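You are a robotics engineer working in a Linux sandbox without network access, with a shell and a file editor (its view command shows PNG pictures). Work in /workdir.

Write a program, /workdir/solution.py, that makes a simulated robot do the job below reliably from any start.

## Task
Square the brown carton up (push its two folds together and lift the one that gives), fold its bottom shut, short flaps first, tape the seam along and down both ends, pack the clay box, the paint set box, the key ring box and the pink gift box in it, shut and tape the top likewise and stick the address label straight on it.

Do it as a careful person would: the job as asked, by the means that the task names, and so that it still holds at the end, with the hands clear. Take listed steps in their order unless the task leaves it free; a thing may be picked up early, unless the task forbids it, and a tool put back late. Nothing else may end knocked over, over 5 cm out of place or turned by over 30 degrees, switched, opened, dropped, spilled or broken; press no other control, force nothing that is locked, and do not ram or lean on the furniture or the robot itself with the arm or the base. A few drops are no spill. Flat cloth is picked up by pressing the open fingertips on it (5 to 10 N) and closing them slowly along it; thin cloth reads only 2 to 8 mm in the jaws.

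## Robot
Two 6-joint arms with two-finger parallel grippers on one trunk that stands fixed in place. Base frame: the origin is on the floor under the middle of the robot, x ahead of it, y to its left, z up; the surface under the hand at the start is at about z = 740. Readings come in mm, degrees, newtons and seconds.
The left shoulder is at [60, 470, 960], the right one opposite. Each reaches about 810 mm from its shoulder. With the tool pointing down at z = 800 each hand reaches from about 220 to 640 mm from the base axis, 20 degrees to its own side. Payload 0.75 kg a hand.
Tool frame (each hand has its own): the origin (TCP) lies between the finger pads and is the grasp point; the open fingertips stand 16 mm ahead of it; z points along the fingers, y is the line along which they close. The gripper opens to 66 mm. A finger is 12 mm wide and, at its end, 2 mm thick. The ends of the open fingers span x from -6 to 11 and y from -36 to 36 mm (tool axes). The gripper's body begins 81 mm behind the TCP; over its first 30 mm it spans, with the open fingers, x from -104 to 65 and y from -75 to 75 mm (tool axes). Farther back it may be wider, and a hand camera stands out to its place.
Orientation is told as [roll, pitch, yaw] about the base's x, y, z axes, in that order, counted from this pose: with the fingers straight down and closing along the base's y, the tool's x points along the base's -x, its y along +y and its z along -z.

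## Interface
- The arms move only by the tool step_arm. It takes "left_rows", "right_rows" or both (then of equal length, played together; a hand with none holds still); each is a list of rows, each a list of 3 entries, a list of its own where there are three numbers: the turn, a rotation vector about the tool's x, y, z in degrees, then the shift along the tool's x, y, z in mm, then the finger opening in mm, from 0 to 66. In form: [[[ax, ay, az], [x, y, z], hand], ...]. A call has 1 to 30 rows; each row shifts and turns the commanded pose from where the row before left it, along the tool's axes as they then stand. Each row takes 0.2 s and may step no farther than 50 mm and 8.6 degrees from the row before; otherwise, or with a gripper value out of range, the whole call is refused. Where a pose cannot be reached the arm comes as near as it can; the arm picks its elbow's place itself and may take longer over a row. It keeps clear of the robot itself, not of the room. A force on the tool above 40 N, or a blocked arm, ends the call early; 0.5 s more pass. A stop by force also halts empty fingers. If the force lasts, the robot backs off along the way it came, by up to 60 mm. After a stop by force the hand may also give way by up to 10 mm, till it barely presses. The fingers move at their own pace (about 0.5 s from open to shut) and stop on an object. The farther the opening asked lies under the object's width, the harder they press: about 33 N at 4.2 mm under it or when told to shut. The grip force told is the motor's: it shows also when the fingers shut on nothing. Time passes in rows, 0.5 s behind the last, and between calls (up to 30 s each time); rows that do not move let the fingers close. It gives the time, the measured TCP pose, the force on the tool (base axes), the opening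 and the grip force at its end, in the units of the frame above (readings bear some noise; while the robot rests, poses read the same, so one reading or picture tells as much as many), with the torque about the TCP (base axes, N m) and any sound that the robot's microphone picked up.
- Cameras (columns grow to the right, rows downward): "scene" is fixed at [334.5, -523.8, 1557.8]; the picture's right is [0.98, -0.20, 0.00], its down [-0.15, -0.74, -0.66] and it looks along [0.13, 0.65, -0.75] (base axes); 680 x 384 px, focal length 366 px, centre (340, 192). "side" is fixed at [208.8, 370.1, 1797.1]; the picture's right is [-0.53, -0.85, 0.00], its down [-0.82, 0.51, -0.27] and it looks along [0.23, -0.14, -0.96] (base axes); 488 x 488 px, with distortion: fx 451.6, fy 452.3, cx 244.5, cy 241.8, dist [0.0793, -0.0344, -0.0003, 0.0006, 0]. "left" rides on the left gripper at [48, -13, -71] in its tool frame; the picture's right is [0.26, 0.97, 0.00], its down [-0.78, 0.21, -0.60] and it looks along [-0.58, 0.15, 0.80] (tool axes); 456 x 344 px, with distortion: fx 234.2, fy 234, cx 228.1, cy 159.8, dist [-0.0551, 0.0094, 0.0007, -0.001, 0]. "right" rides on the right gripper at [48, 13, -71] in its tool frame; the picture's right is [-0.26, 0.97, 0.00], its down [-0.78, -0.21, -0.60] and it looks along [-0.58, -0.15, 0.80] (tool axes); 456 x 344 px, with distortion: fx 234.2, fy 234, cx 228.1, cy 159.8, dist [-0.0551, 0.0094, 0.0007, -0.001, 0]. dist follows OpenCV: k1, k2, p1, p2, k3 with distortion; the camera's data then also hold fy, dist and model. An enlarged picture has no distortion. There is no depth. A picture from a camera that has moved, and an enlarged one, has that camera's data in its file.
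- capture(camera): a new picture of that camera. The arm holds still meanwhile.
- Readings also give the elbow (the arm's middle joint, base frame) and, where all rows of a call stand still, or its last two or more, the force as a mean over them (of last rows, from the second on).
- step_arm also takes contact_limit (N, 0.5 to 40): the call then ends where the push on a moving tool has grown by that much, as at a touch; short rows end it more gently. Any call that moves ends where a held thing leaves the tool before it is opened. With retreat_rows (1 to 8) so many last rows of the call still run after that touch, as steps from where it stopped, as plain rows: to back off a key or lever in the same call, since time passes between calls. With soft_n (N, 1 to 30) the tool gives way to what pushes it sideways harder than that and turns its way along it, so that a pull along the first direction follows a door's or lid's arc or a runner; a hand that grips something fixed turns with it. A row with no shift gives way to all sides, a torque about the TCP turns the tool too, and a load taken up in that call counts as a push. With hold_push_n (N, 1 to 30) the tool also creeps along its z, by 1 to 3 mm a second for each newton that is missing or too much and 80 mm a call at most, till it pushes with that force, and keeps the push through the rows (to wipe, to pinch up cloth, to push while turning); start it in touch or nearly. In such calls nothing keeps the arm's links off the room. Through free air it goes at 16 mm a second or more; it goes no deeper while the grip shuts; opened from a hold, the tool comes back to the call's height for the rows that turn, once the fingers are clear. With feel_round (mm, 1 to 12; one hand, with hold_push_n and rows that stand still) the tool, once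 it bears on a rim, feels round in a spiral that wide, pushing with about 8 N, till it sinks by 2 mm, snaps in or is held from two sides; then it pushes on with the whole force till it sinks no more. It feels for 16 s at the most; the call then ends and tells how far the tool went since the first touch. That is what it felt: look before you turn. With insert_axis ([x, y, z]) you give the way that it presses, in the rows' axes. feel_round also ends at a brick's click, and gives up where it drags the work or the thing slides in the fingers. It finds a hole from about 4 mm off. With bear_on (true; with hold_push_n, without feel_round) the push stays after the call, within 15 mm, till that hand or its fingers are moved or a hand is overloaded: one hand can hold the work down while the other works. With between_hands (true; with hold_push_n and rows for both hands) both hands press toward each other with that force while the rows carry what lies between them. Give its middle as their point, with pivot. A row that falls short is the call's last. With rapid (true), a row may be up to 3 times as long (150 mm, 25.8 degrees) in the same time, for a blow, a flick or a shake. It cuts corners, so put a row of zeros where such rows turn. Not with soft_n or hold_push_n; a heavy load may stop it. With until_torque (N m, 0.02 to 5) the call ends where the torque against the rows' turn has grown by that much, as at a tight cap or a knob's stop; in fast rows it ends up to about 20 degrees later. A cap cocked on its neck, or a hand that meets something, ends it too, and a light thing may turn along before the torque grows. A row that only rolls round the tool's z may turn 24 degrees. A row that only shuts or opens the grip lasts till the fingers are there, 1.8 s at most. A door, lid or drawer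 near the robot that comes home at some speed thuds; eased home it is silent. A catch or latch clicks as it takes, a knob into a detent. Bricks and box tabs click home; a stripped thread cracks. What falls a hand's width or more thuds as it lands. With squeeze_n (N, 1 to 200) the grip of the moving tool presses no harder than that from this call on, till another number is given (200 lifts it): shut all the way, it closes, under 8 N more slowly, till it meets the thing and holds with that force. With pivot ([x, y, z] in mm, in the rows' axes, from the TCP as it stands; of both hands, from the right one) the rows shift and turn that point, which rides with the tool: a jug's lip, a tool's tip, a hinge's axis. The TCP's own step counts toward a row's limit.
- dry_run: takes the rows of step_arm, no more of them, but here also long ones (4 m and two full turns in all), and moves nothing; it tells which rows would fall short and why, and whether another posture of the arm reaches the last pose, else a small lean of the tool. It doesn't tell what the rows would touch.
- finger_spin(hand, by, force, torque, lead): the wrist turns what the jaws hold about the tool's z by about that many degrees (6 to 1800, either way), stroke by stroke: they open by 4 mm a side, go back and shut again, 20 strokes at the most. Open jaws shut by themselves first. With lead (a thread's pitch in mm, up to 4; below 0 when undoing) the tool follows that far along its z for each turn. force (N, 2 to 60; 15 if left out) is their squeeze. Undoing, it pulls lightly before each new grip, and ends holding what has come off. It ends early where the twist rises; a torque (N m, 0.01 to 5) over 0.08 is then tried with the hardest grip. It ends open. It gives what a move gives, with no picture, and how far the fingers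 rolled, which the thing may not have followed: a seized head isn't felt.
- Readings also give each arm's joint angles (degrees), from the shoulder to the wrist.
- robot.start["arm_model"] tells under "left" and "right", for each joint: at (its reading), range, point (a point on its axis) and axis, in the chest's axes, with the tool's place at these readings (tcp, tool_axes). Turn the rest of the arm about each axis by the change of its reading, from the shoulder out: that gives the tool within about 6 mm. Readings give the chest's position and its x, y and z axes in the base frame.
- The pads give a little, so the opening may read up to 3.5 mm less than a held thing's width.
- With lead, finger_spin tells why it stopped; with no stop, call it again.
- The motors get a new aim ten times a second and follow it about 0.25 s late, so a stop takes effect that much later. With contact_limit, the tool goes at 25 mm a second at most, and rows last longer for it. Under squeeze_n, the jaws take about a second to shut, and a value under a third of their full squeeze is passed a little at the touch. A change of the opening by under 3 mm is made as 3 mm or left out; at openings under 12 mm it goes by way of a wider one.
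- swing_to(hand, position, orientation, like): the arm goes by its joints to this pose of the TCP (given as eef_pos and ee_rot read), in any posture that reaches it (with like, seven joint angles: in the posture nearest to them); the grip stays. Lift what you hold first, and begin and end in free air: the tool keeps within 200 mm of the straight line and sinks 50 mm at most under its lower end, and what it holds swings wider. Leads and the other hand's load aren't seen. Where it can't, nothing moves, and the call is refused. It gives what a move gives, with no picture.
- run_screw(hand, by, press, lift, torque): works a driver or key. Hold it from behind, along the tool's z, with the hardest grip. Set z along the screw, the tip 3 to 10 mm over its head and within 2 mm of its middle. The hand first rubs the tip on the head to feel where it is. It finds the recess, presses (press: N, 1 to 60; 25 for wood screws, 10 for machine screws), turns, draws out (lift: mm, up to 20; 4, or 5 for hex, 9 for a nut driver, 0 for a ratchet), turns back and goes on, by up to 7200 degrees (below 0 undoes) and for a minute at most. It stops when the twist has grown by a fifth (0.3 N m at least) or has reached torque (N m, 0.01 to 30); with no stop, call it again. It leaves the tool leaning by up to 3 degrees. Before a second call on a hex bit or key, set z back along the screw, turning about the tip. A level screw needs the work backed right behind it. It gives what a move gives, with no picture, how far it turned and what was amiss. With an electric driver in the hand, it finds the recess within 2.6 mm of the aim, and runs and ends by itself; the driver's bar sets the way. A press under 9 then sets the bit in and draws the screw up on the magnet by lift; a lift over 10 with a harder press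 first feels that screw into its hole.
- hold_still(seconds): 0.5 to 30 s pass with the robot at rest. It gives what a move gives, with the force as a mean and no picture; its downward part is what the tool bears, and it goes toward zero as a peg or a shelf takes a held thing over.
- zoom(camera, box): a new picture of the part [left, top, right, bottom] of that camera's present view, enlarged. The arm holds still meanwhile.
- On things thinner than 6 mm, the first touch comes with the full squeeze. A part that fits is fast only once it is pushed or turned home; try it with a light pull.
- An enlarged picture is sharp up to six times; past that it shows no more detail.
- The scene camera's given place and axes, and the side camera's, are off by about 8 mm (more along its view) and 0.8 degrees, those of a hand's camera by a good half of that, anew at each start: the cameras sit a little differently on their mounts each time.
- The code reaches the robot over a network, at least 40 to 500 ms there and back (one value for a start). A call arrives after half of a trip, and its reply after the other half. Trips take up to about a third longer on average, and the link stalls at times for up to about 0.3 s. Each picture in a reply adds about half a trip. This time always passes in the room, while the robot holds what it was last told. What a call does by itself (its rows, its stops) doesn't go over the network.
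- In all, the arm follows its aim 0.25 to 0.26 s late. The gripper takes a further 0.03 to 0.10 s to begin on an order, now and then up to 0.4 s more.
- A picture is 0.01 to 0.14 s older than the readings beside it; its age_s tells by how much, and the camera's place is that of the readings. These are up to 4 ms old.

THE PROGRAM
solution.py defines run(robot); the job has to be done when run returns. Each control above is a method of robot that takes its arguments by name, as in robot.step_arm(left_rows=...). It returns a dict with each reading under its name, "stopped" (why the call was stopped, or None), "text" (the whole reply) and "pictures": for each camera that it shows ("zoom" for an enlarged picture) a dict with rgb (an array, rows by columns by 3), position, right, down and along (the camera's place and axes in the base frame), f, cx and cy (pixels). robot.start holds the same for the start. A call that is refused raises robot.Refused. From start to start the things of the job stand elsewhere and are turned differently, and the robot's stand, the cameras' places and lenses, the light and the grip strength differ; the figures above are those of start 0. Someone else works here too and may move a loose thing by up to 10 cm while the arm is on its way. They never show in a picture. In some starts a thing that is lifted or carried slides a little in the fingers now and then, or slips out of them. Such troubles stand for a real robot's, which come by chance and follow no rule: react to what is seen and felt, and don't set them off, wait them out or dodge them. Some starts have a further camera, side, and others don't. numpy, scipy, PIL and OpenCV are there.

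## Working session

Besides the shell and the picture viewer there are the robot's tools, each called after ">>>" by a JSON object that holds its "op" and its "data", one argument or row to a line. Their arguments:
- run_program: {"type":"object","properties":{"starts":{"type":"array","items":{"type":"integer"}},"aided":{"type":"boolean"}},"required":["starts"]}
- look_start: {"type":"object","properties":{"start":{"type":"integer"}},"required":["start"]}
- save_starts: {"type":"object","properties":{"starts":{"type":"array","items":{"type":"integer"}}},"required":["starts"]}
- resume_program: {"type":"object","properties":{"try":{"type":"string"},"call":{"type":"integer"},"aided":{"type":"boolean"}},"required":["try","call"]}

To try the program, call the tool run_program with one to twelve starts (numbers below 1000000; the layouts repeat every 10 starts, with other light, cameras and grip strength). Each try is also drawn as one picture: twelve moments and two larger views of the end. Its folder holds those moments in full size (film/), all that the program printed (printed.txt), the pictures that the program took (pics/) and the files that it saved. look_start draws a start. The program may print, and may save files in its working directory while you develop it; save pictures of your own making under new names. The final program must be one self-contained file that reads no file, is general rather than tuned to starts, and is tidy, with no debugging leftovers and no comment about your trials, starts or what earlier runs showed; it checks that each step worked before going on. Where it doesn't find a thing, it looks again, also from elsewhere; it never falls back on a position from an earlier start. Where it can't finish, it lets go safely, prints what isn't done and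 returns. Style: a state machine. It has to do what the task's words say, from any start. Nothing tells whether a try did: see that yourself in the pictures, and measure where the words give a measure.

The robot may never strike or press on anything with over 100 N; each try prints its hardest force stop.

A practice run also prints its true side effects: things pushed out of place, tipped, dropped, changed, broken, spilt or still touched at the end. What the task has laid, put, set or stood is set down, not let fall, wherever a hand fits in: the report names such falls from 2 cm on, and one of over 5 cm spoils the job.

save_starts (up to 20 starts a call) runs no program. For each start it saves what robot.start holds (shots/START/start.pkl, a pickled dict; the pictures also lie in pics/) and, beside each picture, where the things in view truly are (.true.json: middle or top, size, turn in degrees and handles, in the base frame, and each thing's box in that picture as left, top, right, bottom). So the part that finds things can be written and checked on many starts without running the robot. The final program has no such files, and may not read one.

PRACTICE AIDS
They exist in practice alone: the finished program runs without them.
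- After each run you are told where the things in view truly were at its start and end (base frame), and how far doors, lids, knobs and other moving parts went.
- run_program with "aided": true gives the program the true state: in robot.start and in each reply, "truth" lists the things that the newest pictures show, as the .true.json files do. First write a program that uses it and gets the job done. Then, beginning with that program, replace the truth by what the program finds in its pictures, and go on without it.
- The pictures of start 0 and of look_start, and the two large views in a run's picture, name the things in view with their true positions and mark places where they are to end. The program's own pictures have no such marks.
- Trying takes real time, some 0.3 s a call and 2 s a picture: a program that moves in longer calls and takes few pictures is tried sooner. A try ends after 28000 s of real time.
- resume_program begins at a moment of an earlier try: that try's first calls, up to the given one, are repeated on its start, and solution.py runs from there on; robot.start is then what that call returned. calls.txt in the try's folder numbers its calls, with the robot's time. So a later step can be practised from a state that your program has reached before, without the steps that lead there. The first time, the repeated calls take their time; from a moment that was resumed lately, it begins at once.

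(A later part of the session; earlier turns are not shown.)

>>> {"op": "run_program", "data": {
  "starts": [200,311,422,533,644,755,866,977,1088,1199,5207,6318]
}}

```text
start 200: the program ran to its end; ended at 1067 s after 562 calls; force stops 0; side effects: none; picture: runs/136_start200/film.png
truly, at the start (base frame, mm): brown carton middle [430.0, 100.0, 742.0], turned -90.0 degrees; clay box middle [523.0, 544.0, 765.0], turned 8.0 degrees; brown carton inside top [385.0, 100.0, 818.0], turned -90.0 degrees; paint set box middle [530.0, 464.0, 763.0], turned 1.0 degrees; key ring box middle [538.0, 384.0, 761.0], turned 11.0 degrees; pink gift box middle [546.0, 305.0, 767.0], turned -2.0 degrees; address label middle [469.0, -250.0, 815.0], turned -90.0 degrees; brown carton back bottom flap middle [341.0, -50.0, 751.0], turned to 0.0 degrees (shut 90.0, open 0.0); brown carton back wall middle [430.0, -50.0, 751.0], turned to 178.0 degrees (shut 90.0, open 0.0); brown carton front bottom flap middle [341.0, 100.0, 742.0], turned to 0.0 degrees (shut 90.0, open 0.0); brown carton back top flap middle [519.0, -50.0, 751.0], turned to 0.0 degrees (shut 90.0, open 0.0); brown carton left bottom flap middle [345.0, 135.0, 748.0], turned to 0.0 degrees (shut 90.0, open 0.0); brown carton left wall middle [430.0, 135.0, 748.0], turned to 2.0 degrees (shut 90.0, open 0.0); brown carton front top flap middle [519.0, 100.0, 742.0], turned to 0.0 degrees (shut 90.0, open 0.0); order ware board middle [529.0, 424.0, 744.0], turned 5.0 degrees; label feeder middle [495.0, -250.0, 777.0], turned -90.0 degrees
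truly, at the end (base frame, mm): brown carton middle [375.0, -98.0, 792.0], turned 140.0 degrees; clay box middle [444.0, -11.0, 763.0], turned -40.0 degrees; brown carton inside top [425.0, -39.0, 748.0], turned 140.0 degrees; paint set box middle [404.0, -66.0, 761.0], turned -41.0 degrees; key ring box middle [406.0, -60.0, 787.0], turned -42.0 degrees; pink gift box middle [441.0, -12.0, 797.0], turned -39.0 degrees; address label middle [414.0, -55.0, 845.0], turned -130.0 degrees; brown carton front top flap middle [400.0, -69.0, 843.0], turned to 90.5 degrees (shut 90.0, open 0.0); brown carton back top flap middle [445.0, -6.0, 843.0], turned to 90.6 degrees (shut 90.0, open 0.0); brown carton left top flap middle [479.0, -87.0, 832.0], turned to 101.4 degrees (shut 90.0, open 0.0); brown carton right top flap middle [367.0, 12.0, 831.0], turned to 102.9 degrees (shut 90.0, open 0.0); brown carton left wall middle [508.0, -109.0, 792.0], turned to 87.5 degrees (shut 90.0, open 0.0); brown carton back wall middle [470.0, 23.0, 792.0], turned to 92.5 degrees (shut 90.0, open 0.0); brown carton front bottom flap middle [400.0, -69.0, 742.0], turned to 90.0 degrees (shut 90.0, open 0.0); brown carton right wall middle [338.0, 35.0, 792.0], turned to 87.5 degrees (shut 90.0, open 0.0); brown carton left bottom flap middle [478.0, -86.0, 745.0], turned to 89.7 degrees (shut 90.0, open 0.0)
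truly, parts that move: brown carton back bottom flap turns from 90 (shut) to 0 (open) degrees: 0 at the start, -4.5 to 90.9 on the way, 90 at the end; brown carton back wall turns from 90 (shut) to 0 (open) degrees: 178 at the start, 70.5 to 178 on the way, 92.5 at the end; brown carton front bottom flap turns from 90 (shut) to 0 (open) degrees: 0 at the start, 0 to 90.9 on the way, 90 at the end; brown carton back top flap turns from 90 (shut) to 0 (open) degrees: 0 at the start, -113.4 to 90.7 on the way, 90.6 at the end; brown carton left bottom flap turns from 90 (shut) to 0 (open) degrees: 0 at the start, -0.4 to 172 on the way, 89.7 at the end; brown carton left wall turns from 90 (shut) to 0 (open) degrees: 2 at the start, 2 to 109.5 on the way, 87.5 at the end; brown carton front top flap turns from 90 (shut) to 0 (open) degrees: 0 at the start, -121.2 to 90.7 on the way, 90.5 at the end; door lever turns from 0 (shut) to 40 (open) degrees: -0 at the start, -0 to -0 on the way, -0 at the end
All done.

start 311: the program ran to its end; ended at 1146 s after 620 calls; force stops 0; side effects: none; picture: runs/136_start311/film.png
truly, at the start (base frame, mm): brown carton middle [430.0, 100.0, 742.0], turned -90.0 degrees; clay box middle [464.0, 557.0, 765.0], turned -4.0 degrees; brown carton inside top [385.0, 100.0, 818.0], turned -90.0 degrees; paint set box middle [453.0, 478.0, 763.0], turned -11.0 degrees; key ring box middle [443.0, 399.0, 761.0], turned -1.0 degrees; pink gift box middle [433.0, 319.0, 767.0], turned -14.0 degrees; address label middle [469.0, -250.0, 815.0], turned -90.0 degrees; brown carton back bottom flap middle [341.0, -50.0, 751.0], turned to 0.0 degrees (shut 90.0, open 0.0); brown carton front bottom flap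 middle [341.0, 100.0, 742.0], turned to 0.0 degrees (shut 90.0, open 0.0); order ware board middle [443.0, 439.0, 744.0], turned -7.0 degrees; brown carton left bottom flap middle [345.0, 135.0, 748.0], turned to 0.0 degrees (shut 90.0, open 0.0); brown carton back wall middle [430.0, -50.0, 751.0], turned to 178.0 degrees (shut 90.0, open 0.0); brown carton left wall middle [430.0, 135.0, 748.0], turned to 2.0 degrees (shut 90.0, open 0.0); door lever middle [89.0, 671.0, 1021.0], turned to -0.0 degrees (shut 0.0, open 40.0); brown carton back top flap middle [519.0, -50.0, 751.0], turned to 0.0 degrees (shut 90.0, open 0.0); brown carton front top flap middle [519.0, 100.0, 742.0], turned to 0.0 degrees (shut 90.0, open 0.0)
truly, at the end (base frame, mm): brown carton middle [367.0, -86.0, 792.0], turned 140.0 degrees; clay box middle [432.0, 1.0, 763.0], turned -39.0 degrees; brown carton inside top [417.0, -28.0, 748.0], turned 140.0 degrees; paint set box middle [395.0, -53.0, 761.0], turned -40.0 degrees; pink gift box middle [429.0, 2.0, 797.0], turned -40.0 degrees; address label middle [406.0, -43.0, 845.0], turned -130.0 degrees; brown carton front top flap middle [392.0, -57.0, 843.0], turned to 90.5 degrees (shut 90.0, open 0.0); brown carton back top flap middle [437.0, 6.0, 843.0], turned to 90.6 degrees (shut 90.0, open 0.0); brown carton left top flap middle [470.0, -75.0, 831.0], turned to 101.6 degrees (shut 90.0, open 0.0); brown carton right top flap middle [358.0, 23.0, 831.0], turned to 102.5 degrees (shut 90.0, open 0.0); brown carton left wall middle [500.0, -97.0, 792.0], turned to 87.5 degrees (shut 90.0, open 0.0); brown carton back wall middle [461.0, 35.0, 792.0], turned to 92.5 degrees (shut 90.0, open 0.0); brown carton front bottom flap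 middle [392.0, -57.0, 742.0], turned to 90.0 degrees (shut 90.0, open 0.0); brown carton left bottom flap middle [470.0, -74.0, 745.0], turned to 89.7 degrees (shut 90.0, open 0.0); brown carton right wall middle [329.0, 46.0, 792.0], turned to 87.5 degrees (shut 90.0, open 0.0); brown carton back bottom flap middle [437.0, 6.0, 742.0], turned to 90.0 degrees (shut 90.0, open 0.0)
truly, parts that move: brown carton back bottom flap turns from 90 (shut) to 0 (open) degrees: 0 at the start, -2 to 90.7 on the way, 90 at the end; brown carton front bottom flap turns from 90 (shut) to 0 (open) degrees: 0 at the start, -3.2 to 90.7 on the way, 90 at the end; brown carton left bottom flap turns from 90 (shut) to 0 (open) degrees: 0 at the start, -0.9 to 172 on the way, 89.7 at the end; brown carton back wall turns from 90 (shut) to 0 (open) degrees: 178 at the start, 71.3 to 178 on the way, 92.5 at the end; brown carton left wall turns from 90 (shut) to 0 (open) degrees: 2 at the start, 2 to 108.7 on the way, 87.5 at the end; door lever turns from 0 (shut) to 40 (open) degrees: -0 at the start, -0 to -0 on the way, -0 at the end; brown carton back top flap turns from 90 (shut) to 0 (open) degrees: 0 at the start, -110.5 to 90.7 on the way, 90.6 at the end; brown carton front top flap turns from 90 (shut) to 0 (open) degrees: 0 at the start, -120 to 90.6 on the way, 90.5 at the end
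square: the walls did not part
All done.

start 422: the program ran to its end; ended at 1124 s after 562 calls; force stops 0; side effects: none; picture: runs/136_start422/film.png
truly, at the start (base frame, mm): brown carton middle [448.0, 87.0, 742.0], turned -97.0 degrees; clay box middle [449.0, 291.0, 765.0], turned 175.0 degrees; brown carton inside top [404.0, 92.0, 818.0], turned -97.0 degrees; paint set box middle [460.0, 370.0, 763.0], turned 168.0 degrees; key ring box middle [471.0, 449.0, 761.0], turned 178.0 degrees; pink gift box middle [482.0, 528.0, 767.0], turned 165.0 degrees; address label middle [481.0, -255.0, 815.0], turned -96.0 degrees; brown carton back bottom flap middle [342.0, -51.0, 751.0], turned to 0.0 degrees (shut 90.0, open 0.0); brown carton right bottom flap middle [341.0, -87.0, 744.0], turned to -0.0 degrees (shut 90.0, open 0.0); brown carton back wall middle [430.0, -62.0, 751.0], turned to 178.0 degrees (shut 90.0, open 0.0); brown carton front bottom flap middle [360.0, 98.0, 742.0], turned to 0.0 degrees (shut 90.0, open 0.0); brown carton back top flap middle [518.0, -73.0, 751.0], turned to 0.0 degrees (shut 90.0, open 0.0); brown carton left bottom flap middle [368.0, 132.0, 748.0], turned to 0.0 degrees (shut 90.0, open 0.0); brown carton left wall middle [452.0, 122.0, 748.0], turned to 2.0 degrees (shut 90.0, open 0.0); brown carton front top flap middle [536.0, 76.0, 742.0], turned to 0.0 degrees (shut 90.0, open 0.0); brown carton left top flap middle [537.0, 111.0, 748.0], turned to 0.0 degrees (shut 90.0, open 0.0)
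truly, at the end (base frame, mm): brown carton middle [368.0, -92.0, 792.0], turned 140.0 degrees; clay box middle [440.0, -5.0, 763.0], turned 139.0 degrees; brown carton inside top [417.0, -33.0, 748.0], turned 140.0 degrees; paint set box middle [396.0, -57.0, 761.0], turned 141.0 degrees; key ring box middle [396.0, -55.0, 787.0], turned 139.0 degrees; pink gift box middle [431.0, -6.0, 797.0], turned 139.0 degrees; address label middle [408.0, -48.0, 845.0], turned -128.0 degrees; brown carton front top flap middle [392.0, -62.0, 843.0], turned to 90.5 degrees (shut 90.0, open 0.0); brown carton back top flap middle [437.0, 1.0, 843.0], turned to 90.6 degrees (shut 90.0, open 0.0); brown carton left top flap middle [471.0, -79.0, 833.0], turned to 99.6 degrees (shut 90.0, open 0.0); brown carton right top flap middle [358.0, 18.0, 831.0], turned to 102.0 degrees (shut 90.0, open 0.0); brown carton left wall middle [501.0, -102.0, 792.0], turned to 87.5 degrees (shut 90.0, open 0.0); brown carton back wall middle [461.0, 31.0, 792.0], turned to 92.5 degrees (shut 90.0, open 0.0); brown carton front bottom flap middle [392.0, -62.0, 742.0], turned to 90.0 degrees (shut 90.0, open 0.0); brown carton right wall middle [329.0, 41.0, 792.0], turned to 87.5 degrees (shut 90.0, open 0.0); brown carton left bottom flap middle [470.0, -79.0, 745.0], turned to 89.7 degrees (shut 90.0, open 0.0)
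truly, parts that move: brown carton back bottom flap turns from 90 (shut) to 0 (open) degrees: 0 at the start, -4.2 to 90.9 on the way, 90 at the end; brown carton right bottom flap turns from 90 (shut) to 0 (open) degrees: -0 at the start, -0 to 172 on the way, 89.7 at the end; brown carton back wall turns from 90 (shut) to 0 (open) degrees: 178 at the start, 71.3 to 178 on the way, 92.5 at the end; brown carton front bottom flap turns from 90 (shut) to 0 (open) degrees: 0 at the start, 0 to 90.9 on the way, 90 at the end; brown carton back top flap turns from 90 (shut) to 0 (open) degrees: 0 at the start, -114.7 to 90.8 on the way, 90.6 at the end; brown carton left bottom flap turns from 90 (shut) to 0 (open) degrees: 0 at the start, -0.4 to 172 on the way, 89.7 at the end; brown carton left wall turns from 90 (shut) to 0 (open) degrees: 2 at the start, 2 to 108.7 on the way, 87.5 at the end; brown carton front top flap turns from 90 (shut) to 0 (open) degrees: 0 at the start, -118.5 to 90.7 on the way, 90.5 at the end
All done.

start 533: the program ran to its end; ended at 1200 s after 634 calls; force stops 0; side effects: none; picture: runs/136_start533/film.png
truly, at the start (base frame, mm): clay box middle [467.0, 301.0, 765.0], turned -167.0 degrees; brown carton inside top [417.0, 117.0, 818.0], turned -106.0 degrees; paint set box middle [453.0, 380.0, 763.0], turned -174.0 degrees; key ring box middle [439.0, 458.0, 761.0], turned -164.0 degrees; pink gift box middle [425.0, 537.0, 767.0], turned -177.0 degrees; address label middle [423.0, -260.0, 815.0], turned -94.0 degrees; brown carton back bottom flap middle [334.0, -15.0, 751.0], turned to 0.0 degrees (shut 90.0, open 0.0); brown carton back wall middle [420.0, -39.0, 751.0], turned to 178.0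 degrees (shut 90.0, open 0.0); brown carton right wall middle [410.0, -73.0, 744.0], turned to 2.0 degrees (shut 90.0, open 0.0); brown carton front bottom flap middle [374.0, 129.0, 742.0], turned to 0.0 degrees (shut 90.0, open 0.0); brown carton back top flap middle [505.0, -63.0, 751.0], turned to 0.0 degrees (shut 90.0, open 0.0); brown carton right top flap middle [492.0, -96.0, 744.0], turned to -0.0 degrees (shut 90.0, open 0.0); brown carton left bottom flap middle [387.0, 162.0, 748.0], turned to 0.0 degrees (shut 90.0, open 0.0); brown carton left wall middle [469.0, 139.0, 748.0], turned to 2.0 degrees (shut 90.0, open 0.0); brown carton front top flap middle [545.0, 82.0, 742.0], turned to 0.0 degrees (shut 90.0, open 0.0); order ware board middle [451.0, 420.0, 744.0], turned -170.0 degrees
truly, at the end (base frame, mm): brown carton middle [369.0, -101.0, 792.0], turned 140.0 degrees; clay box middle [438.0, -18.0, 763.0], turned 140.0 degrees; brown carton inside top [419.0, -42.0, 748.0], turned 140.0 degrees; paint set box middle [397.0, -68.0, 761.0], turned 139.0 degrees; key ring box middle [400.0, -59.0, 787.0], turned 140.0 degrees; pink gift box middle [430.0, -19.0, 797.0], turned 140.0 degrees; address label middle [407.0, -60.0, 845.0], turned -130.0 degrees; brown carton front top flap middle [394.0, -72.0, 843.0], turned to 90.5 degrees (shut 90.0, open 0.0); brown carton back top flap middle [439.0, -9.0, 843.0], turned to 90.7 degrees (shut 90.0, open 0.0); brown carton left top flap middle [472.0, -89.0, 832.0], turned to 101.5 degrees (shut 90.0, open 0.0); brown carton right top flap middle [360.0, 9.0, 830.0], turned to 103.4 degrees (shut 90.0, open 0.0); brown carton left wall middle [502.0, -112.0, 792.0], turned to 87.5 degrees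 (shut 90.0, open 0.0); brown carton back wall middle [463.0, 21.0, 792.0], turned to 92.5 degrees (shut 90.0, open 0.0); brown carton front bottom flap middle [394.0, -72.0, 742.0], turned to 90.0 degrees (shut 90.0, open 0.0); brown carton right wall middle [331.0, 32.0, 792.0], turned to 87.5 degrees (shut 90.0, open 0.0); brown carton left bottom flap middle [472.0, -89.0, 745.0], turned to 89.7 degrees (shut 90.0, open 0.0)
truly, parts that move: brown carton back bottom flap turns from 90 (shut) to 0 (open) degrees: 0 at the start, -3.1 to 90.6 on the way, 90 at the end; brown carton back wall turns from 90 (shut) to 0 (open) degrees: 178 at the start, 74 to 178 on the way, 92.5 at the end; brown carton right wall turns from 90 (shut) to 0 (open) degrees: 2 at the start, 2 to 106 on the way, 87.5 at the end; brown carton front bottom flap turns from 90 (shut) to 0 (open) degrees: 0 at the start, -4.3 to 90.6 on the way, 90 at the end; brown carton back top flap turns from 90 (shut) to 0 (open) degrees: 0 at the start, -111.7 to 90.8 on the way, 90.7 at the end; brown carton right top flap turns from 90 (shut) to 0 (open) degrees: -0 at the start, -0 to 172 on the way, 103.4 at the end; brown carton left bottom flap turns from 90 (shut) to 0 (open) degrees: 0 at the start, -1.6 to 172 on the way, 89.7 at the end; brown carton left wall turns from 90 (shut) to 0 (open) degrees: 2 at the start, 2 to 106 on the way, 87.5 at the end
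All done.

start 644: the program ran to its end; ended at 1242 s after 570 calls; force stops 0; side effects: none; picture: runs/136_start644/film.png
truly, at the start (base frame, mm): brown carton middle [430.0, 100.0, 742.0], turned -90.0 degrees; clay box middle [341.0, 411.0, 765.0], turned 111.0 degrees; brown carton inside top [385.0, 100.0, 818.0], turned -90.0 degrees; paint set box middle [417.0, 436.0, 763.0], turned 104.0 degrees; key ring box middle [493.0, 461.0, 761.0], turned 114.0 degrees; pink gift box middle [568.0, 487.0, 767.0], turned 101.0 degrees; address label middle [469.0, -250.0, 815.0], turned -90.0 degrees; brown carton back bottom flap middle [341.0, -50.0, 751.0], turned to 0.0 degrees (shut 90.0, open 0.0); brown carton front bottom flap middle [341.0, 100.0, 742.0], turned to 0.0 degrees (shut 90.0, open 0.0); brown carton left bottom flap middle [345.0, 135.0, 748.0], turned to 0.0 degrees (shut 90.0, open 0.0); brown carton back wall middle [430.0, -50.0, 751.0], turned to 178.0 degrees (shut 90.0, open 0.0); brown carton left wall middle [430.0, 135.0, 748.0], turned to 2.0 degrees (shut 90.0, open 0.0); order ware board middle [456.0, 444.0, 744.0], turned 108.0 degrees; brown carton back top flap middle [519.0, -50.0, 751.0], turned to 0.0 degrees (shut 90.0, open 0.0); brown carton front top flap middle [519.0, 100.0, 742.0], turned to 0.0 degrees (shut 90.0, open 0.0); door lever middle [89.0, 671.0, 1021.0], turned to -0.0 degrees (shut 0.0, open 40.0)
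truly, at the end (base frame, mm): brown carton middle [367.0, -88.0, 792.0], turned 140.0 degrees; clay box middle [433.0, 2.0, 763.0], turned 137.0 degrees; brown carton inside top [416.0, -29.0, 748.0], turned 140.0 degrees; paint set box middle [393.0, -53.0, 761.0], turned 140.0 degrees; key ring box middle [392.0, -49.0, 787.0], turned 141.0 degrees; pink gift box middle [425.0, -3.0, 797.0], turned 52.0 degrees; address label middle [405.0, -41.0, 845.0], turned -129.0 degrees; brown carton front top flap middle [392.0, -59.0, 843.0], turned to 90.5 degrees (shut 90.0, open 0.0); brown carton back top flap middle [436.0, 5.0, 843.0], turned to 90.6 degrees (shut 90.0, open 0.0); brown carton left top flap middle [470.0, -76.0, 832.0], turned to 100.9 degrees (shut 90.0, open 0.0); brown carton right top flap middle [357.0, 21.0, 831.0], turned to 102.8 degrees (shut 90.0, open 0.0); brown carton left wall middle [500.0, -98.0, 792.0], turned to 87.5 degrees (shut 90.0, open 0.0); brown carton back wall middle [460.0, 34.0, 792.0], turned to 92.5 degrees (shut 90.0, open 0.0); brown carton right wall middle [328.0, 44.0, 792.0], turned to 87.5 degrees (shut 90.0, open 0.0); brown carton front bottom flap middle [392.0, -59.0, 742.0], turned to 90.0 degrees (shut 90.0, open 0.0); brown carton left bottom flap middle [470.0, -75.0, 745.0], turned to 89.7 degrees (shut 90.0, open 0.0)
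truly, parts that move: brown carton back bottom flap turns from 90 (shut) to 0 (open) degrees: 0 at the start, -3 to 90.7 on the way, 90 at the end; brown carton front bottom flap turns from 90 (shut) to 0 (open) degrees: 0 at the start, -1.9 to 90.7 on the way, 90 at the end; brown carton left bottom flap turns from 90 (shut) to 0 (open) degrees: 0 at the start, -1.2 to 172 on the way, 89.7 at the end; brown carton back wall turns from 90 (shut) to 0 (open) degrees: 178 at the start, 71.9 to 178 on the way, 92.5 at the end; brown carton left wall turns from 90 (shut) to 0 (open) degrees: 2 at the start, 2 to 108.1 on the way, 87.5 at the end; brown carton back top flap turns from 90 (shut) to 0 (open) degrees: 0 at the start, -110.3 to 90.8 on the way, 90.6 at the end; brown carton front top flap turns from 90 (shut) to 0 (open) degrees: 0 at the start, -119.2 to 90.7 on the way, 90.5 at the end; door lever turns from 0 (shut) to 40 (open) degrees: -0 at the start, -0 to -0 on the way, -0 at the end
All done.

start 755: the program ran to its end; ended at 1080 s after 570 calls; force stops 0; side effects: none; picture: runs/136_start755/film.png
truly, at the start (base frame, mm): brown carton middle [480.0, 100.0, 742.0], turned -90.0 degrees; clay box middle [462.0, 573.0, 765.0], turned 0.0 degrees; brown carton inside top [435.0, 100.0, 818.0], turned -90.0 degrees; paint set box middle [458.0, 494.0, 763.0], turned -7.0 degrees; key ring box middle [454.0, 414.0, 761.0], turned 3.0 degrees; pink gift box middle [451.0, 334.0, 767.0], turned -10.0 degrees; address label middle [519.0, -250.0, 815.0], turned -90.0 degrees; brown carton back bottom flap middle [391.0, -50.0, 751.0], turned to 0.0 degrees (shut 90.0, open 0.0); brown carton front bottom flap middle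 [391.0, 100.0, 742.0], turned to 0.0 degrees (shut 90.0, open 0.0); brown carton left bottom flap middle [395.0, 135.0, 748.0], turned to 0.0 degrees (shut 90.0, open 0.0); order ware board middle [451.0, 454.0, 744.0], turned -3.0 degrees; brown carton back wall middle [480.0, -50.0, 751.0], turned to 178.0 degrees (shut 90.0, open 0.0); brown carton left wall middle [480.0, 135.0, 748.0], turned to 2.0 degrees (shut 90.0, open 0.0); brown carton back top flap middle [569.0, -50.0, 751.0], turned to 0.0 degrees (shut 90.0, open 0.0); brown carton front top flap middle [569.0, 100.0, 742.0], turned to 0.0 degrees (shut 90.0, open 0.0); brown carton left top flap middle [565.0, 135.0, 748.0], turned to 0.0 degrees (shut 90.0, open 0.0)
truly, at the end (base frame, mm): brown carton middle [364.0, -59.0, 792.0], turned 141.0 degrees; clay box middle [428.0, 29.0, 763.0], turned -39.0 degrees; brown carton inside top [412.0, 1.0, 748.0], turned 141.0 degrees; paint set box middle [387.0, -26.0, 761.0], turned -40.0 degrees; key ring box middle [391.0, -17.0, 787.0], turned -39.0 degrees; pink gift box middle [427.0, 27.0, 797.0], turned -39.0 degrees; address label middle [401.0, -15.0, 845.0], turned -129.0 degrees; brown carton front top flap middle [388.0, -29.0, 843.0], turned to 90.4 degrees (shut 90.0, open 0.0); brown carton back top flap middle [432.0, 34.0, 843.0], turned to 90.6 degrees (shut 90.0, open 0.0); brown carton left top flap middle [466.0, -46.0, 833.0], turned to 99.2 degrees (shut 90.0, open 0.0); brown carton right top flap middle [353.0, 51.0, 832.0], turned to 101.0 degrees (shut 90.0, open 0.0); brown carton left wall middle [496.0, -68.0, 792.0], turned to 87.6 degrees (shut 90.0, open 0.0); brown carton back wall middle [456.0, 64.0, 792.0],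 turned to 92.4 degrees (shut 90.0, open 0.0); brown carton front bottom flap middle [388.0, -29.0, 742.0], turned to 90.0 degrees (shut 90.0, open 0.0); brown carton right wall middle [324.0, 74.0, 792.0], turned to 87.6 degrees (shut 90.0, open 0.0); brown carton left bottom flap middle [466.0, -45.0, 745.0], turned to 89.7 degrees (shut 90.0, open 0.0)
truly, parts that move: brown carton back bottom flap turns from 90 (shut) to 0 (open) degrees: 0 at the start, -2.8 to 90.8 on the way, 90 at the end; brown carton front bottom flap turns from 90 (shut) to 0 (open) degrees: 0 at the start, -1.5 to 90.8 on the way, 90 at the end; brown carton left bottom flap turns from 90 (shut) to 0 (open) degrees: 0 at the start, 0 to 172 on the way, 89.7 at the end; brown carton back wall turns from 90 (shut) to 0 (open) degrees: 178 at the start, 70.3 to 178 on the way, 92.4 at the end; brown carton left wall turns from 90 (shut) to 0 (open) degrees: 2 at the start, 2 to 109.7 on the way, 87.6 at the end; brown carton back top flap turns from 90 (shut) to 0 (open) degrees: 0 at the start, -112.5 to 90.7 on the way, 90.6 at the end; brown carton front top flap turns from 90 (shut) to 0 (open) degrees: 0 at the start, -119 to 90.6 on the way, 90.4 at the end; brown carton left top flap turns from 90 (shut) to 0 (open) degrees: 0 at the start, 0 to 172 on the way, 99.2 at the end
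All done.

start 866: the program ran to its end; ended at 1288 s after 568 calls; force stops 0; side effects: none; picture: runs/136_start866/film.png
truly, at the start (base frame, mm): brown carton middle [430.0, 100.0, 742.0], turned -90.0 degrees; clay box middle [434.0, 284.0, 765.0], turned 179.0 degrees; brown carton inside top [385.0, 100.0, 818.0], turned -90.0 degrees; paint set box middle [439.0, 364.0, 763.0], turned 172.0 degrees; key ring box middle [445.0, 444.0, 761.0], turned -178.0 degrees; pink gift box middle [451.0, 524.0, 767.0], turned 169.0 degrees; address label middle [469.0, -250.0, 815.0], turned -90.0 degrees; brown carton back bottom flap middle [341.0, -50.0, 751.0], turned to 0.0 degrees (shut 90.0, open 0.0); brown carton front bottom flap middle [341.0, 100.0, 742.0], turned to 0.0 degrees (shut 90.0, open 0.0); brown carton back wall middle [430.0, -50.0, 751.0], turned to 178.0 degrees (shut 90.0, open 0.0); order ware board middle [447.0, 404.0, 744.0], turned 176.0 degrees; brown carton left bottom flap middle [345.0, 135.0, 748.0], turned to 0.0 degrees (shut 90.0, open 0.0); brown carton left wall middle [430.0, 135.0, 748.0], turned to 2.0 degrees (shut 90.0, open 0.0); brown carton back top flap middle [519.0, -50.0, 751.0], turned to 0.0 degrees (shut 90.0, open 0.0); brown carton front top flap middle [519.0, 100.0, 742.0], turned to 0.0 degrees (shut 90.0, open 0.0); brown carton left top flap middle [515.0, 135.0, 748.0], turned to 0.0 degrees (shut 90.0, open 0.0)
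truly, at the end (base frame, mm): brown carton middle [373.0, -90.0, 792.0], turned 140.0 degrees; clay box middle [444.0, -3.0, 763.0], turned -40.0 degrees; brown carton inside top [422.0, -31.0, 748.0], turned 140.0 degrees; paint set box middle [401.0, -55.0, 761.0], turned 140.0 degrees; key ring box middle [405.0, -50.0, 787.0], turned 140.0 degrees; pink gift box middle [436.0, -6.0, 797.0], turned 141.0 degrees; address label middle [413.0, -46.0, 845.0], turned -130.0 degrees; brown carton front top flap middle [398.0, -61.0, 843.0], turned to 90.4 degrees (shut 90.0, open 0.0); brown carton back top flap middle [442.0, 2.0, 843.0], turned to 90.5 degrees (shut 90.0, open 0.0); brown carton left top flap middle [476.0, -78.0, 832.0], turned to 100.5 degrees (shut 90.0, open 0.0); brown carton right top flap middle [364.0, 20.0, 832.0], turned to 100.4 degrees (shut 90.0, open 0.0); brown carton left wall middle [506.0, -101.0, 792.0], turned to 87.4 degrees (shut 90.0, open 0.0); brown carton back wall middle [467.0, 32.0, 792.0], turned to 92.6 degrees (shut 90.0, open 0.0); brown carton right wall middle [334.0, 43.0, 792.0], turned to 87.4 degrees (shut 90.0, open 0.0); brown carton front bottom flap middle [398.0, -61.0, 742.0], turned to 90.0 degrees (shut 90.0, open 0.0); brown carton left bottom flap middle [475.0, -78.0, 745.0], turned to 89.7 degrees (shut 90.0, open 0.0)
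truly, parts that move: brown carton back bottom flap turns from 90 (shut) to 0 (open) degrees: 0 at the start, -4.2 to 90.7 on the way, 90 at the end; brown carton front bottom flap turns from 90 (shut) to 0 (open) degrees: 0 at the start, -3.5 to 90.8 on the way, 90 at the end; brown carton back wall turns from 90 (shut) to 0 (open) degrees: 178 at the start, 72.8 to 178 on the way, 92.6 at the end; brown carton left bottom flap turns from 90 (shut) to 0 (open) degrees: 0 at the start, -0.2 to 172 on the way, 89.7 at the end; brown carton left wall turns from 90 (shut) to 0 (open) degrees: 2 at the start, 2 to 107.2 on the way, 87.4 at the end; brown carton back top flap turns from 90 (shut) to 0 (open) degrees: 0 at the start, -114 to 90.6 on the way, 90.5 at the end; brown carton front top flap turns from 90 (shut) to 0 (open) degrees: 0 at the start, -117.6 to 90.6 on the way, 90.4 at the end; brown carton left top flap turns from 90 (shut) to 0 (open) degrees: 0 at the start, 0 to 172 on the way, 100.5 at the end
All done.

start 977: the program ran to its end; ended at 1184 s after 595 calls; force stops 0; side effects: none; picture: runs/136_start977/film.png
truly, at the start (base frame, mm): brown carton middle [449.0, 87.0, 742.0], turned -80.0 degrees; clay box middle [425.0, 521.0, 765.0], turned 31.0 degrees; brown carton inside top [405.0, 80.0, 818.0], turned -80.0 degrees; paint set box middle [463.0, 450.0, 763.0], turned 24.0 degrees; key ring box middle [502.0, 380.0, 761.0], turned 34.0 degrees; pink gift box middle [540.0, 310.0, 767.0], turned 21.0 degrees; address label middle [440.0, -253.0, 815.0], turned -91.0 degrees; brown carton back bottom flap middle [388.0, -76.0, 751.0], turned to 0.0 degrees (shut 90.0, open 0.0); brown carton front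 bottom flap middle [362.0, 72.0, 742.0], turned to 0.0 degrees (shut 90.0, open 0.0); brown carton back wall middle [475.0, -60.0, 751.0], turned to 178.0 degrees (shut 90.0, open 0.0); brown carton left bottom flap middle [359.0, 107.0, 748.0], turned to 0.0 degrees (shut 90.0, open 0.0); brown carton left wall middle [443.0, 122.0, 748.0], turned to 2.0 degrees (shut 90.0, open 0.0); brown carton back top flap middle [563.0, -45.0, 751.0], turned to 0.0 degrees (shut 90.0, open 0.0); label feeder middle [466.0, -253.0, 777.0], turned -91.0 degrees; brown carton front top flap middle [537.0, 103.0, 742.0], turned to 0.0 degrees (shut 90.0, open 0.0); order ware board middle [478.0, 413.0, 744.0], turned 28.0 degrees
truly, at the end (base frame, mm): brown carton middle [367.0, -94.0, 792.0], turned 139.0 degrees; clay box middle [433.0, -6.0, 763.0], turned -40.0 degrees; brown carton inside top [417.0, -36.0, 748.0], turned 139.0 degrees; paint set box middle [394.0, -59.0, 761.0], turned -40.0 degrees; key ring box middle [396.0, -52.0, 787.0], turned -41.0 degrees; pink gift box middle [429.0, -11.0, 797.0], turned 51.0 degrees; address label middle [407.0, -53.0, 845.0], turned -132.0 degrees; brown carton front top flap middle [392.0, -66.0, 843.0], turned to 90.4 degrees (shut 90.0, open 0.0); brown carton back top flap middle [438.0, -3.0, 843.0], turned to 90.6 degrees (shut 90.0, open 0.0); brown carton left top flap middle [470.0, -84.0, 832.0], turned to 101.5 degrees (shut 90.0, open 0.0); brown carton right top flap middle [359.0, 15.0, 831.0], turned to 102.4 degrees (shut 90.0, open 0.0); brown carton left wall middle [500.0, -107.0, 792.0], turned to 87.6 degrees (shut 90.0, open 0.0); brown carton back wall middle [463.0, 26.0, 792.0], turned to 92.4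 degrees (shut 90.0, open 0.0); brown carton front bottom flap middle [392.0, -66.0, 742.0], turned to 90.0 degrees (shut 90.0, open 0.0); brown carton right wall middle [330.0, 39.0, 792.0], turned to 87.6 degrees (shut 90.0, open 0.0); brown carton left bottom flap middle [470.0, -84.0, 745.0], turned to 89.7 degrees (shut 90.0, open 0.0)
truly, parts that move: brown carton back bottom flap turns from 90 (shut) to 0 (open) degrees: 0 at the start, -2.5 to 90.7 on the way, 90 at the end; brown carton front bottom flap turns from 90 (shut) to 0 (open) degrees: 0 at the start, -2.9 to 90.7 on the way, 90 at the end; brown carton back wall turns from 90 (shut) to 0 (open) degrees: 178 at the start, 71.1 to 178 on the way, 92.4 at the end; brown carton left bottom flap turns from 90 (shut) to 0 (open) degrees: 0 at the start, -1.5 to 172 on the way, 89.7 at the end; brown carton left wall turns from 90 (shut) to 0 (open) degrees: 2 at the start, 2 to 108.9 on the way, 87.6 at the end; brown carton back top flap turns from 90 (shut) to 0 (open) degrees: 0 at the start, -113.9 to 90.7 on the way, 90.6 at the end; brown carton front top flap turns from 90 (shut) to 0 (open) degrees: 0 at the start, -118.3 to 90.6 on the way, 90.4 at the end; door lever turns from 0 (shut) to 40 (open) degrees: -0 at the start, -0 to -0 on the way, -0 at the end
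All done.

start 1088: the program ran to its end; ended at 1146 s after 571 calls; force stops 0; side effects: none; picture: runs/136_start1088/film.png
truly, at the start (base frame, mm): brown carton middle [380.0, 100.0, 742.0], turned -90.0 degrees; clay box middle [383.0, 292.0, 765.0], turned 176.0 degrees; brown carton inside top [335.0, 100.0, 818.0], turned -90.0 degrees; paint set box middle [392.0, 372.0, 763.0], turned 169.0 degrees; key ring box middle [402.0, 451.0, 761.0], turned 179.0 degrees; pink gift box middle [412.0, 531.0, 767.0], turned 166.0 degrees; address label middle [419.0, -250.0, 815.0], turned -90.0 degrees; brown carton front bottom flap middle [291.0, 100.0, 742.0], turned to 0.0 degrees (shut 90.0, open 0.0); brown carton left bottom flap middle [295.0, 135.0, 748.0], turned to 0.0 degrees (shut 90.0, open 0.0); brown carton back bottom flap middle [291.0, -50.0, 751.0], turned to 0.0 degrees (shut 90.0, open 0.0); brown carton left wall middle [380.0, 135.0, 748.0], turned to 2.0 degrees (shut 90.0, open 0.0); brown carton back wall middle [380.0, -50.0, 751.0], turned to 178.0 degrees (shut 90.0, open 0.0); brown carton front top flap middle [469.0, 100.0, 742.0], turned to 0.0 degrees (shut 90.0, open 0.0); brown carton left top flap middle [465.0, 135.0, 748.0], turned to 0.0 degrees (shut 90.0, open 0.0); brown carton back top flap middle [469.0, -50.0, 751.0], turned to 0.0 degrees (shut 90.0, open 0.0); order ware board middle [402.0, 411.0, 744.0], turned 173.0 degrees
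truly, at the end (base frame, mm): brown carton middle [366.0, -89.0, 792.0], turned 140.0 degrees; clay box middle [440.0, -2.0, 763.0], turned 138.0 degrees; brown carton inside top [416.0, -31.0, 748.0], turned 140.0 degrees; paint set box middle [393.0, -53.0, 761.0], turned 139.0 degrees; key ring box middle [396.0, -54.0, 787.0], turned 140.0 degrees; pink gift box middle [430.0, -3.0, 797.0], turned 140.0 degrees; address label middle [405.0, -43.0, 845.0], turned -130.0 degrees; brown carton front top flap middle [391.0, -60.0, 843.0], turned to 90.5 degrees (shut 90.0, open 0.0); brown carton back top flap middle [436.0, 3.0, 843.0], turned to 90.6 degrees (shut 90.0, open 0.0); brown carton left top flap middle [469.0, -78.0, 831.0], turned to 101.9 degrees (shut 90.0, open 0.0); brown carton right top flap middle [358.0, 21.0, 831.0], turned to 101.9 degrees (shut 90.0, open 0.0); brown carton left wall middle [499.0, -101.0, 792.0], turned to 87.5 degrees (shut 90.0, open 0.0); brown carton back wall middle [461.0, 32.0, 792.0], turned to 92.5 degrees (shut 90.0, open 0.0); brown carton right wall middle [328.0, 44.0, 792.0], turned to 87.5 degrees (shut 90.0, open 0.0); brown carton front bottom flap middle [391.0, -60.0, 742.0], turned to 90.0 degrees (shut 90.0, open 0.0); brown carton left bottom flap middle [469.0, -77.0, 745.0], turned to 89.7 degrees (shut 90.0, open 0.0)
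truly, parts that move: brown carton front bottom flap turns from 90 (shut) to 0 (open) degrees: 0 at the start, -1.5 to 90.9 on the way, 90 at the end; brown carton left bottom flap turns from 90 (shut) to 0 (open) degrees: 0 at the start, -0.8 to 172 on the way, 89.7 at the end; brown carton back bottom flap turns from 90 (shut) to 0 (open) degrees: 0 at the start, -2.8 to 90.9 on the way, 90 at the end; brown carton left wall turns from 90 (shut) to 0 (open) degrees: 2 at the start, 2 to 107.1 on the way, 87.5 at the end; brown carton back wall turns from 90 (shut) to 0 (open) degrees: 178 at the start, 72.9 to 178 on the way, 92.5 at the end; brown carton front top flap turns from 90 (shut) to 0 (open) degrees: 0 at the start, -118.8 to 90.7 on the way, 90.5 at the end; brown carton left top flap turns from 90 (shut) to 0 (open) degrees: 0 at the start, 0 to 172 on the way, 101.9 at the end; brown carton back top flap turns from 90 (shut) to 0 (open) degrees: 0 at the start, -111.7 to 90.7 on the way, 90.6 at the end
All done.

start 1199: the program ran to its end; ended at 1085 s after 583 calls; force stops 0; side effects: none; picture: runs/136_start1199/film.png
truly, at the start (base frame, mm): brown carton middle [430.0, 100.0, 742.0], turned -90.0 degrees; clay box middle [344.0, 476.0, 765.0], turned 67.0 degrees; brown carton inside top [385.0, 100.0, 818.0], turned -90.0 degrees; paint set box middle [415.0, 441.0, 763.0], turned 60.0 degrees; key ring box middle [487.0, 406.0, 761.0], turned 70.0 degrees; pink gift box middle [559.0, 371.0, 767.0], turned 57.0 degrees; address label middle [469.0, -250.0, 815.0], turned -90.0 degrees; order ware board middle [449.0, 419.0, 744.0], turned 64.0 degrees; brown carton back bottom flap middle [341.0, -50.0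, 751.0], turned to 0.0 degrees (shut 90.0, open 0.0); brown carton right bottom flap middle [345.0, -85.0, 744.0], turned to -0.0 degrees (shut 90.0, open 0.0); brown carton back wall middle [430.0, -50.0, 751.0], turned to 178.0 degrees (shut 90.0, open 0.0); brown carton front bottom flap middle [341.0, 100.0, 742.0], turned to 0.0 degrees (shut 90.0, open 0.0); brown carton left bottom flap middle [345.0, 135.0, 748.0], turned to 0.0 degrees (shut 90.0, open 0.0); brown carton left wall middle [430.0, 135.0, 748.0], turned to 2.0 degrees (shut 90.0, open 0.0); brown carton back top flap middle [519.0, -50.0, 751.0], turned to 0.0 degrees (shut 90.0, open 0.0); brown carton left top flap middle [515.0, 135.0, 748.0], turned to 0.0 degrees (shut 90.0, open 0.0)
truly, at the end (base frame, mm): brown carton middle [372.0, -92.0, 792.0], turned 140.0 degrees; clay box middle [439.0, -6.0, 763.0], turned -38.0 degrees; brown carton inside top [421.0, -33.0, 748.0], turned 140.0 degrees; paint set box middle [399.0, -55.0, 761.0], turned -40.0 degrees; key ring box middle [404.0, -53.0, 787.0], turned 140.0 degrees; pink gift box middle [433.0, -9.0, 797.0], turned 52.0 degrees; address label middle [410.0, -47.0, 845.0], turned -130.0 degrees; brown carton front top flap middle [397.0, -63.0, 843.0], turned to 90.4 degrees (shut 90.0, open 0.0); brown carton back top flap middle [441.0, 1.0, 843.0], turned to 90.6 degrees (shut 90.0, open 0.0); brown carton left top flap middle [475.0, -80.0, 833.0], turned to 99.5 degrees (shut 90.0, open 0.0); brown carton right top flap middle [363.0, 18.0, 831.0], turned to 101.6 degrees (shut 90.0, open 0.0); brown carton left wall middle [505.0, -103.0, 792.0], turned to 87.5 degrees (shut 90.0, open 0.0); brown carton back wall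 middle [466.0, 30.0, 792.0], turned to 92.5 degrees (shut 90.0, open 0.0); brown carton right wall middle [333.0, 41.0, 792.0], turned to 87.5 degrees (shut 90.0, open 0.0); brown carton front bottom flap middle [397.0, -63.0, 742.0], turned to 90.0 degrees (shut 90.0, open 0.0); brown carton left bottom flap middle [475.0, -80.0, 745.0], turned to 89.7 degrees (shut 90.0, open 0.0)
truly, parts that move: brown carton back bottom flap turns from 90 (shut) to 0 (open) degrees: 0 at the start, -3.4 to 90.7 on the way, 90 at the end; brown carton right bottom flap turns from 90 (shut) to 0 (open) degrees: -0 at the start, -0.3 to 172 on the way, 89.7 at the end; brown carton back wall turns from 90 (shut) to 0 (open) degrees: 178 at the start, 72.2 to 178 on the way, 92.5 at the end; brown carton front bottom flap turns from 90 (shut) to 0 (open) degrees: 0 at the start, -4 to 90.7 on the way, 90 at the end; brown carton left bottom flap turns from 90 (shut) to 0 (open) degrees: 0 at the start, -1.1 to 172 on the way, 89.7 at the end; brown carton left wall turns from 90 (shut) to 0 (open) degrees: 2 at the start, 2 to 107.8 on the way, 87.5 at the end; brown carton back top flap turns from 90 (shut) to 0 (open) degrees: 0 at the start, -114.8 to 90.7 on the way, 90.6 at the end; brown carton left top flap turns from 90 (shut) to 0 (open) degrees: 0 at the start, 0 to 172 on the way, 99.5 at the end
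All done.

start 5207: the program ran to its end; ended at 1331 s after 577 calls; force stops 0; side effects: none; picture: runs/136_start5207/film.png
truly, at the start (base frame, mm): brown carton middle [449.0, 87.0, 742.0], turned -80.0 degrees; clay box middle [425.0, 521.0, 765.0], turned 31.0 degrees; brown carton inside top [405.0, 80.0, 818.0], turned -80.0 degrees; paint set box middle [463.0, 450.0, 763.0], turned 24.0 degrees; key ring box middle [502.0, 380.0, 761.0], turned 34.0 degrees; pink gift box middle [540.0, 310.0, 767.0], turned 21.0 degrees; address label middle [440.0, -253.0, 815.0], turned -91.0 degrees; brown carton front bottom flap middle [362.0, 72.0, 742.0], turned to 0.0 degrees (shut 90.0, open 0.0); brown carton back bottom flap middle [388.0, -76.0, 751.0], turned to 0.0 degrees (shut 90.0, open 0.0); brown carton left bottom flap middle [359.0, 107.0, 748.0], turned to 0.0 degrees (shut 90.0, open 0.0); order ware board middle [478.0, 413.0, 744.0], turned 28.0 degrees; brown carton left wall middle [443.0, 122.0, 748.0], turned to 2.0 degrees (shut 90.0, open 0.0); brown carton back wall middle [475.0, -60.0, 751.0], turned to 178.0 degrees (shut 90.0, open 0.0); brown carton left top flap middle [527.0, 137.0, 748.0], turned to 0.0 degrees (shut 90.0, open 0.0); brown carton front top flap middle [537.0, 103.0, 742.0], turned to 0.0 degrees (shut 90.0, open 0.0); brown carton back top flap middle [563.0, -45.0, 751.0], turned to 0.0 degrees (shut 90.0, open 0.0)
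truly, at the end (base frame, mm): brown carton middle [370.0, -97.0, 792.0], turned 139.0 degrees; clay box middle [438.0, -12.0, 763.0], turned -40.0 degrees; brown carton inside top [420.0, -39.0, 748.0], turned 139.0 degrees; paint set box middle [398.0, -64.0, 761.0], turned -40.0 degrees; key ring box middle [400.0, -58.0, 787.0], turned -41.0 degrees; pink gift box middle [432.0, -13.0, 797.0], turned 50.0 degrees; address label middle [406.0, -50.0, 845.0], turned -130.0 degrees; brown carton front top flap middle [395.0, -68.0, 843.0], turned to 90.4 degrees (shut 90.0, open 0.0); brown carton back top flap middle [440.0, -5.0, 843.0], turned to 90.6 degrees (shut 90.0, open 0.0); brown carton left top flap middle [473.0, -86.0, 831.0], turned to 102.4 degrees (shut 90.0, open 0.0); brown carton right top flap middle [362.0, 13.0, 830.0], turned to 103.4 degrees (shut 90.0, open 0.0); brown carton left wall middle [502.0, -109.0, 792.0], turned to 87.5 degrees (shut 90.0, open 0.0); brown carton back wall middle [465.0, 24.0, 792.0], turned to 92.5 degrees (shut 90.0, open 0.0); brown carton right wall middle [333.0, 36.0, 792.0], turned to 87.5 degrees (shut 90.0, open 0.0); brown carton front bottom flap middle [395.0, -68.0, 742.0], turned to 90.0 degrees (shut 90.0, open 0.0); brown carton left bottom flap middle [472.0, -86.0, 745.0], turned to 89.7 degrees (shut 90.0, open 0.0)
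truly, parts that move: brown carton front bottom flap turns from 90 (shut) to 0 (open) degrees: 0 at the start, 0 to 90.7 on the way, 90 at the end; brown carton back bottom flap turns from 90 (shut) to 0 (open) degrees: 0 at the start, -4.9 to 90.7 on the way, 90 at the end; brown carton left bottom flap turns from 90 (shut) to 0 (open) degrees: 0 at the start, -0.2 to 172 on the way, 89.7 at the end; brown carton left wall turns from 90 (shut) to 0 (open) degrees: 2 at the start, 2 to 108.3 on the way, 87.5 at the end; brown carton back wall turns from 90 (shut) to 0 (open) degrees: 178 at the start, 71.7 to 178 on the way, 92.5 at the end; brown carton left top flap turns from 90 (shut) to 0 (open) degrees: 0 at the start, 0 to 172 on the way, 102.4 at the end; brown carton front top flap turns from 90 (shut) to 0 (open) degrees: 0 at the start, -118.9 to 90.6 on the way, 90.4 at the end; brown carton back top flap turns from 90 (shut) to 0 (open) degrees: 0 at the start, -115.5 to 90.7 on the way, 90.6 at the end
All done.

start 6318: the program ran to its end; ended at 1224 s after 555 calls; force stops 0; side effects: none; picture: runs/136_start6318/film.png
truly, at the start (base frame, mm): brown carton middle [380.0, 100.0, 742.0], turned -90.0 degrees; clay box middle [383.0, 292.0, 765.0], turned 176.0 degrees; brown carton inside top [335.0, 100.0, 818.0], turned -90.0 degrees; paint set box middle [392.0, 372.0, 763.0], turned 169.0 degrees; key ring box middle [402.0, 451.0, 761.0], turned 179.0 degrees; pink gift box middle [412.0, 531.0, 767.0], turned 166.0 degrees; address label middle [419.0, -250.0, 815.0], turned -90.0 degrees; brown carton front bottom flap middle [291.0, 100.0, 742.0], turned to 0.0 degrees (shut 90.0, open 0.0); brown carton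 left bottom flap middle [295.0, 135.0, 748.0], turned to 0.0 degrees (shut 90.0, open 0.0); brown carton back bottom flap middle [291.0, -50.0, 751.0], turned to 0.0 degrees (shut 90.0, open 0.0); brown carton left wall middle [380.0, 135.0, 748.0], turned to 2.0 degrees (shut 90.0, open 0.0); brown carton back wall middle [380.0, -50.0, 751.0], turned to 178.0 degrees (shut 90.0, open 0.0); order ware board middle [402.0, 411.0, 744.0], turned 173.0 degrees; brown carton front top flap middle [469.0, 100.0, 742.0], turned to 0.0 degrees (shut 90.0, open 0.0); brown carton left top flap middle [465.0, 135.0, 748.0], turned to 0.0 degrees (shut 90.0, open 0.0); brown carton back top flap middle [469.0, -50.0, 751.0], turned to 0.0 degrees (shut 90.0, open 0.0)
truly, at the end (base frame, mm): brown carton middle [367.0, -92.0, 792.0], turned 139.0 degrees; clay box middle [442.0, -7.0, 763.0], turned 138.0 degrees; brown carton inside top [417.0, -34.0, 748.0], turned 139.0 degrees; paint set box middle [401.0, -61.0, 761.0], turned 138.0 degrees; key ring box middle [400.0, -54.0, 787.0], turned 138.0 degrees; address label middle [406.0, -48.0, 845.0], turned -132.0 degrees; brown carton front top flap middle [392.0, -63.0, 843.0], turned to 90.4 degrees (shut 90.0, open 0.0); brown carton back top flap middle [438.0, -1.0, 843.0], turned to 90.6 degrees (shut 90.0, open 0.0); brown carton left top flap middle [470.0, -82.0, 831.0], turned to 101.9 degrees (shut 90.0, open 0.0); brown carton right top flap middle [360.0, 18.0, 831.0], turned to 101.6 degrees (shut 90.0, open 0.0); brown carton left wall middle [500.0, -105.0, 792.0], turned to 87.5 degrees (shut 90.0, open 0.0); brown carton back wall middle [463.0, 28.0, 792.0], turned to 92.5 degrees (shut 90.0, open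 0.0); brown carton right wall middle [331.0, 41.0, 792.0], turned to 87.5 degrees (shut 90.0, open 0.0); brown carton front bottom flap middle [392.0, -63.0, 742.0], turned to 90.0 degrees (shut 90.0, open 0.0); brown carton left bottom flap middle [470.0, -82.0, 745.0], turned to 89.7 degrees (shut 90.0, open 0.0); brown carton back bottom flap middle [438.0, -1.0, 742.0], turned to 90.0 degrees (shut 90.0, open 0.0)
truly, parts that move: brown carton front bottom flap turns from 90 (shut) to 0 (open) degrees: 0 at the start, -1.5 to 90.9 on the way, 90 at the end; brown carton left bottom flap turns from 90 (shut) to 0 (open) degrees: 0 at the start, -0.2 to 172 on the way, 89.7 at the end; brown carton back bottom flap turns from 90 (shut) to 0 (open) degrees: 0 at the start, -3.1 to 90.9 on the way, 90 at the end; brown carton left wall turns from 90 (shut) to 0 (open) degrees: 2 at the start, 2 to 107.4 on the way, 87.5 at the end; brown carton back wall turns from 90 (shut) to 0 (open) degrees: 178 at the start, 72.6 to 178 on the way, 92.5 at the end; brown carton front top flap turns from 90 (shut) to 0 (open) degrees: 0 at the start, -119.1 to 90.7 on the way, 90.4 at the end; brown carton left top flap turns from 90 (shut) to 0 (open) degrees: 0 at the start, 0 to 172 on the way, 101.9 at the end; brown carton back top flap turns from 90 (shut) to 0 (open) degrees: 0 at the start, -113.4 to 90.7 on the way, 90.6 at the end
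All done.
```

```bash
cd /workdir; python3 /tmp/verify.py 136 200,311,422,533,644,755; cp pics/m.png pics/m1.png; python3 /tmp/verify.py 136 866,977,1088,1199,5207,6318; cp pics/m.png pics/m2.png
```

```text
(no output)
```

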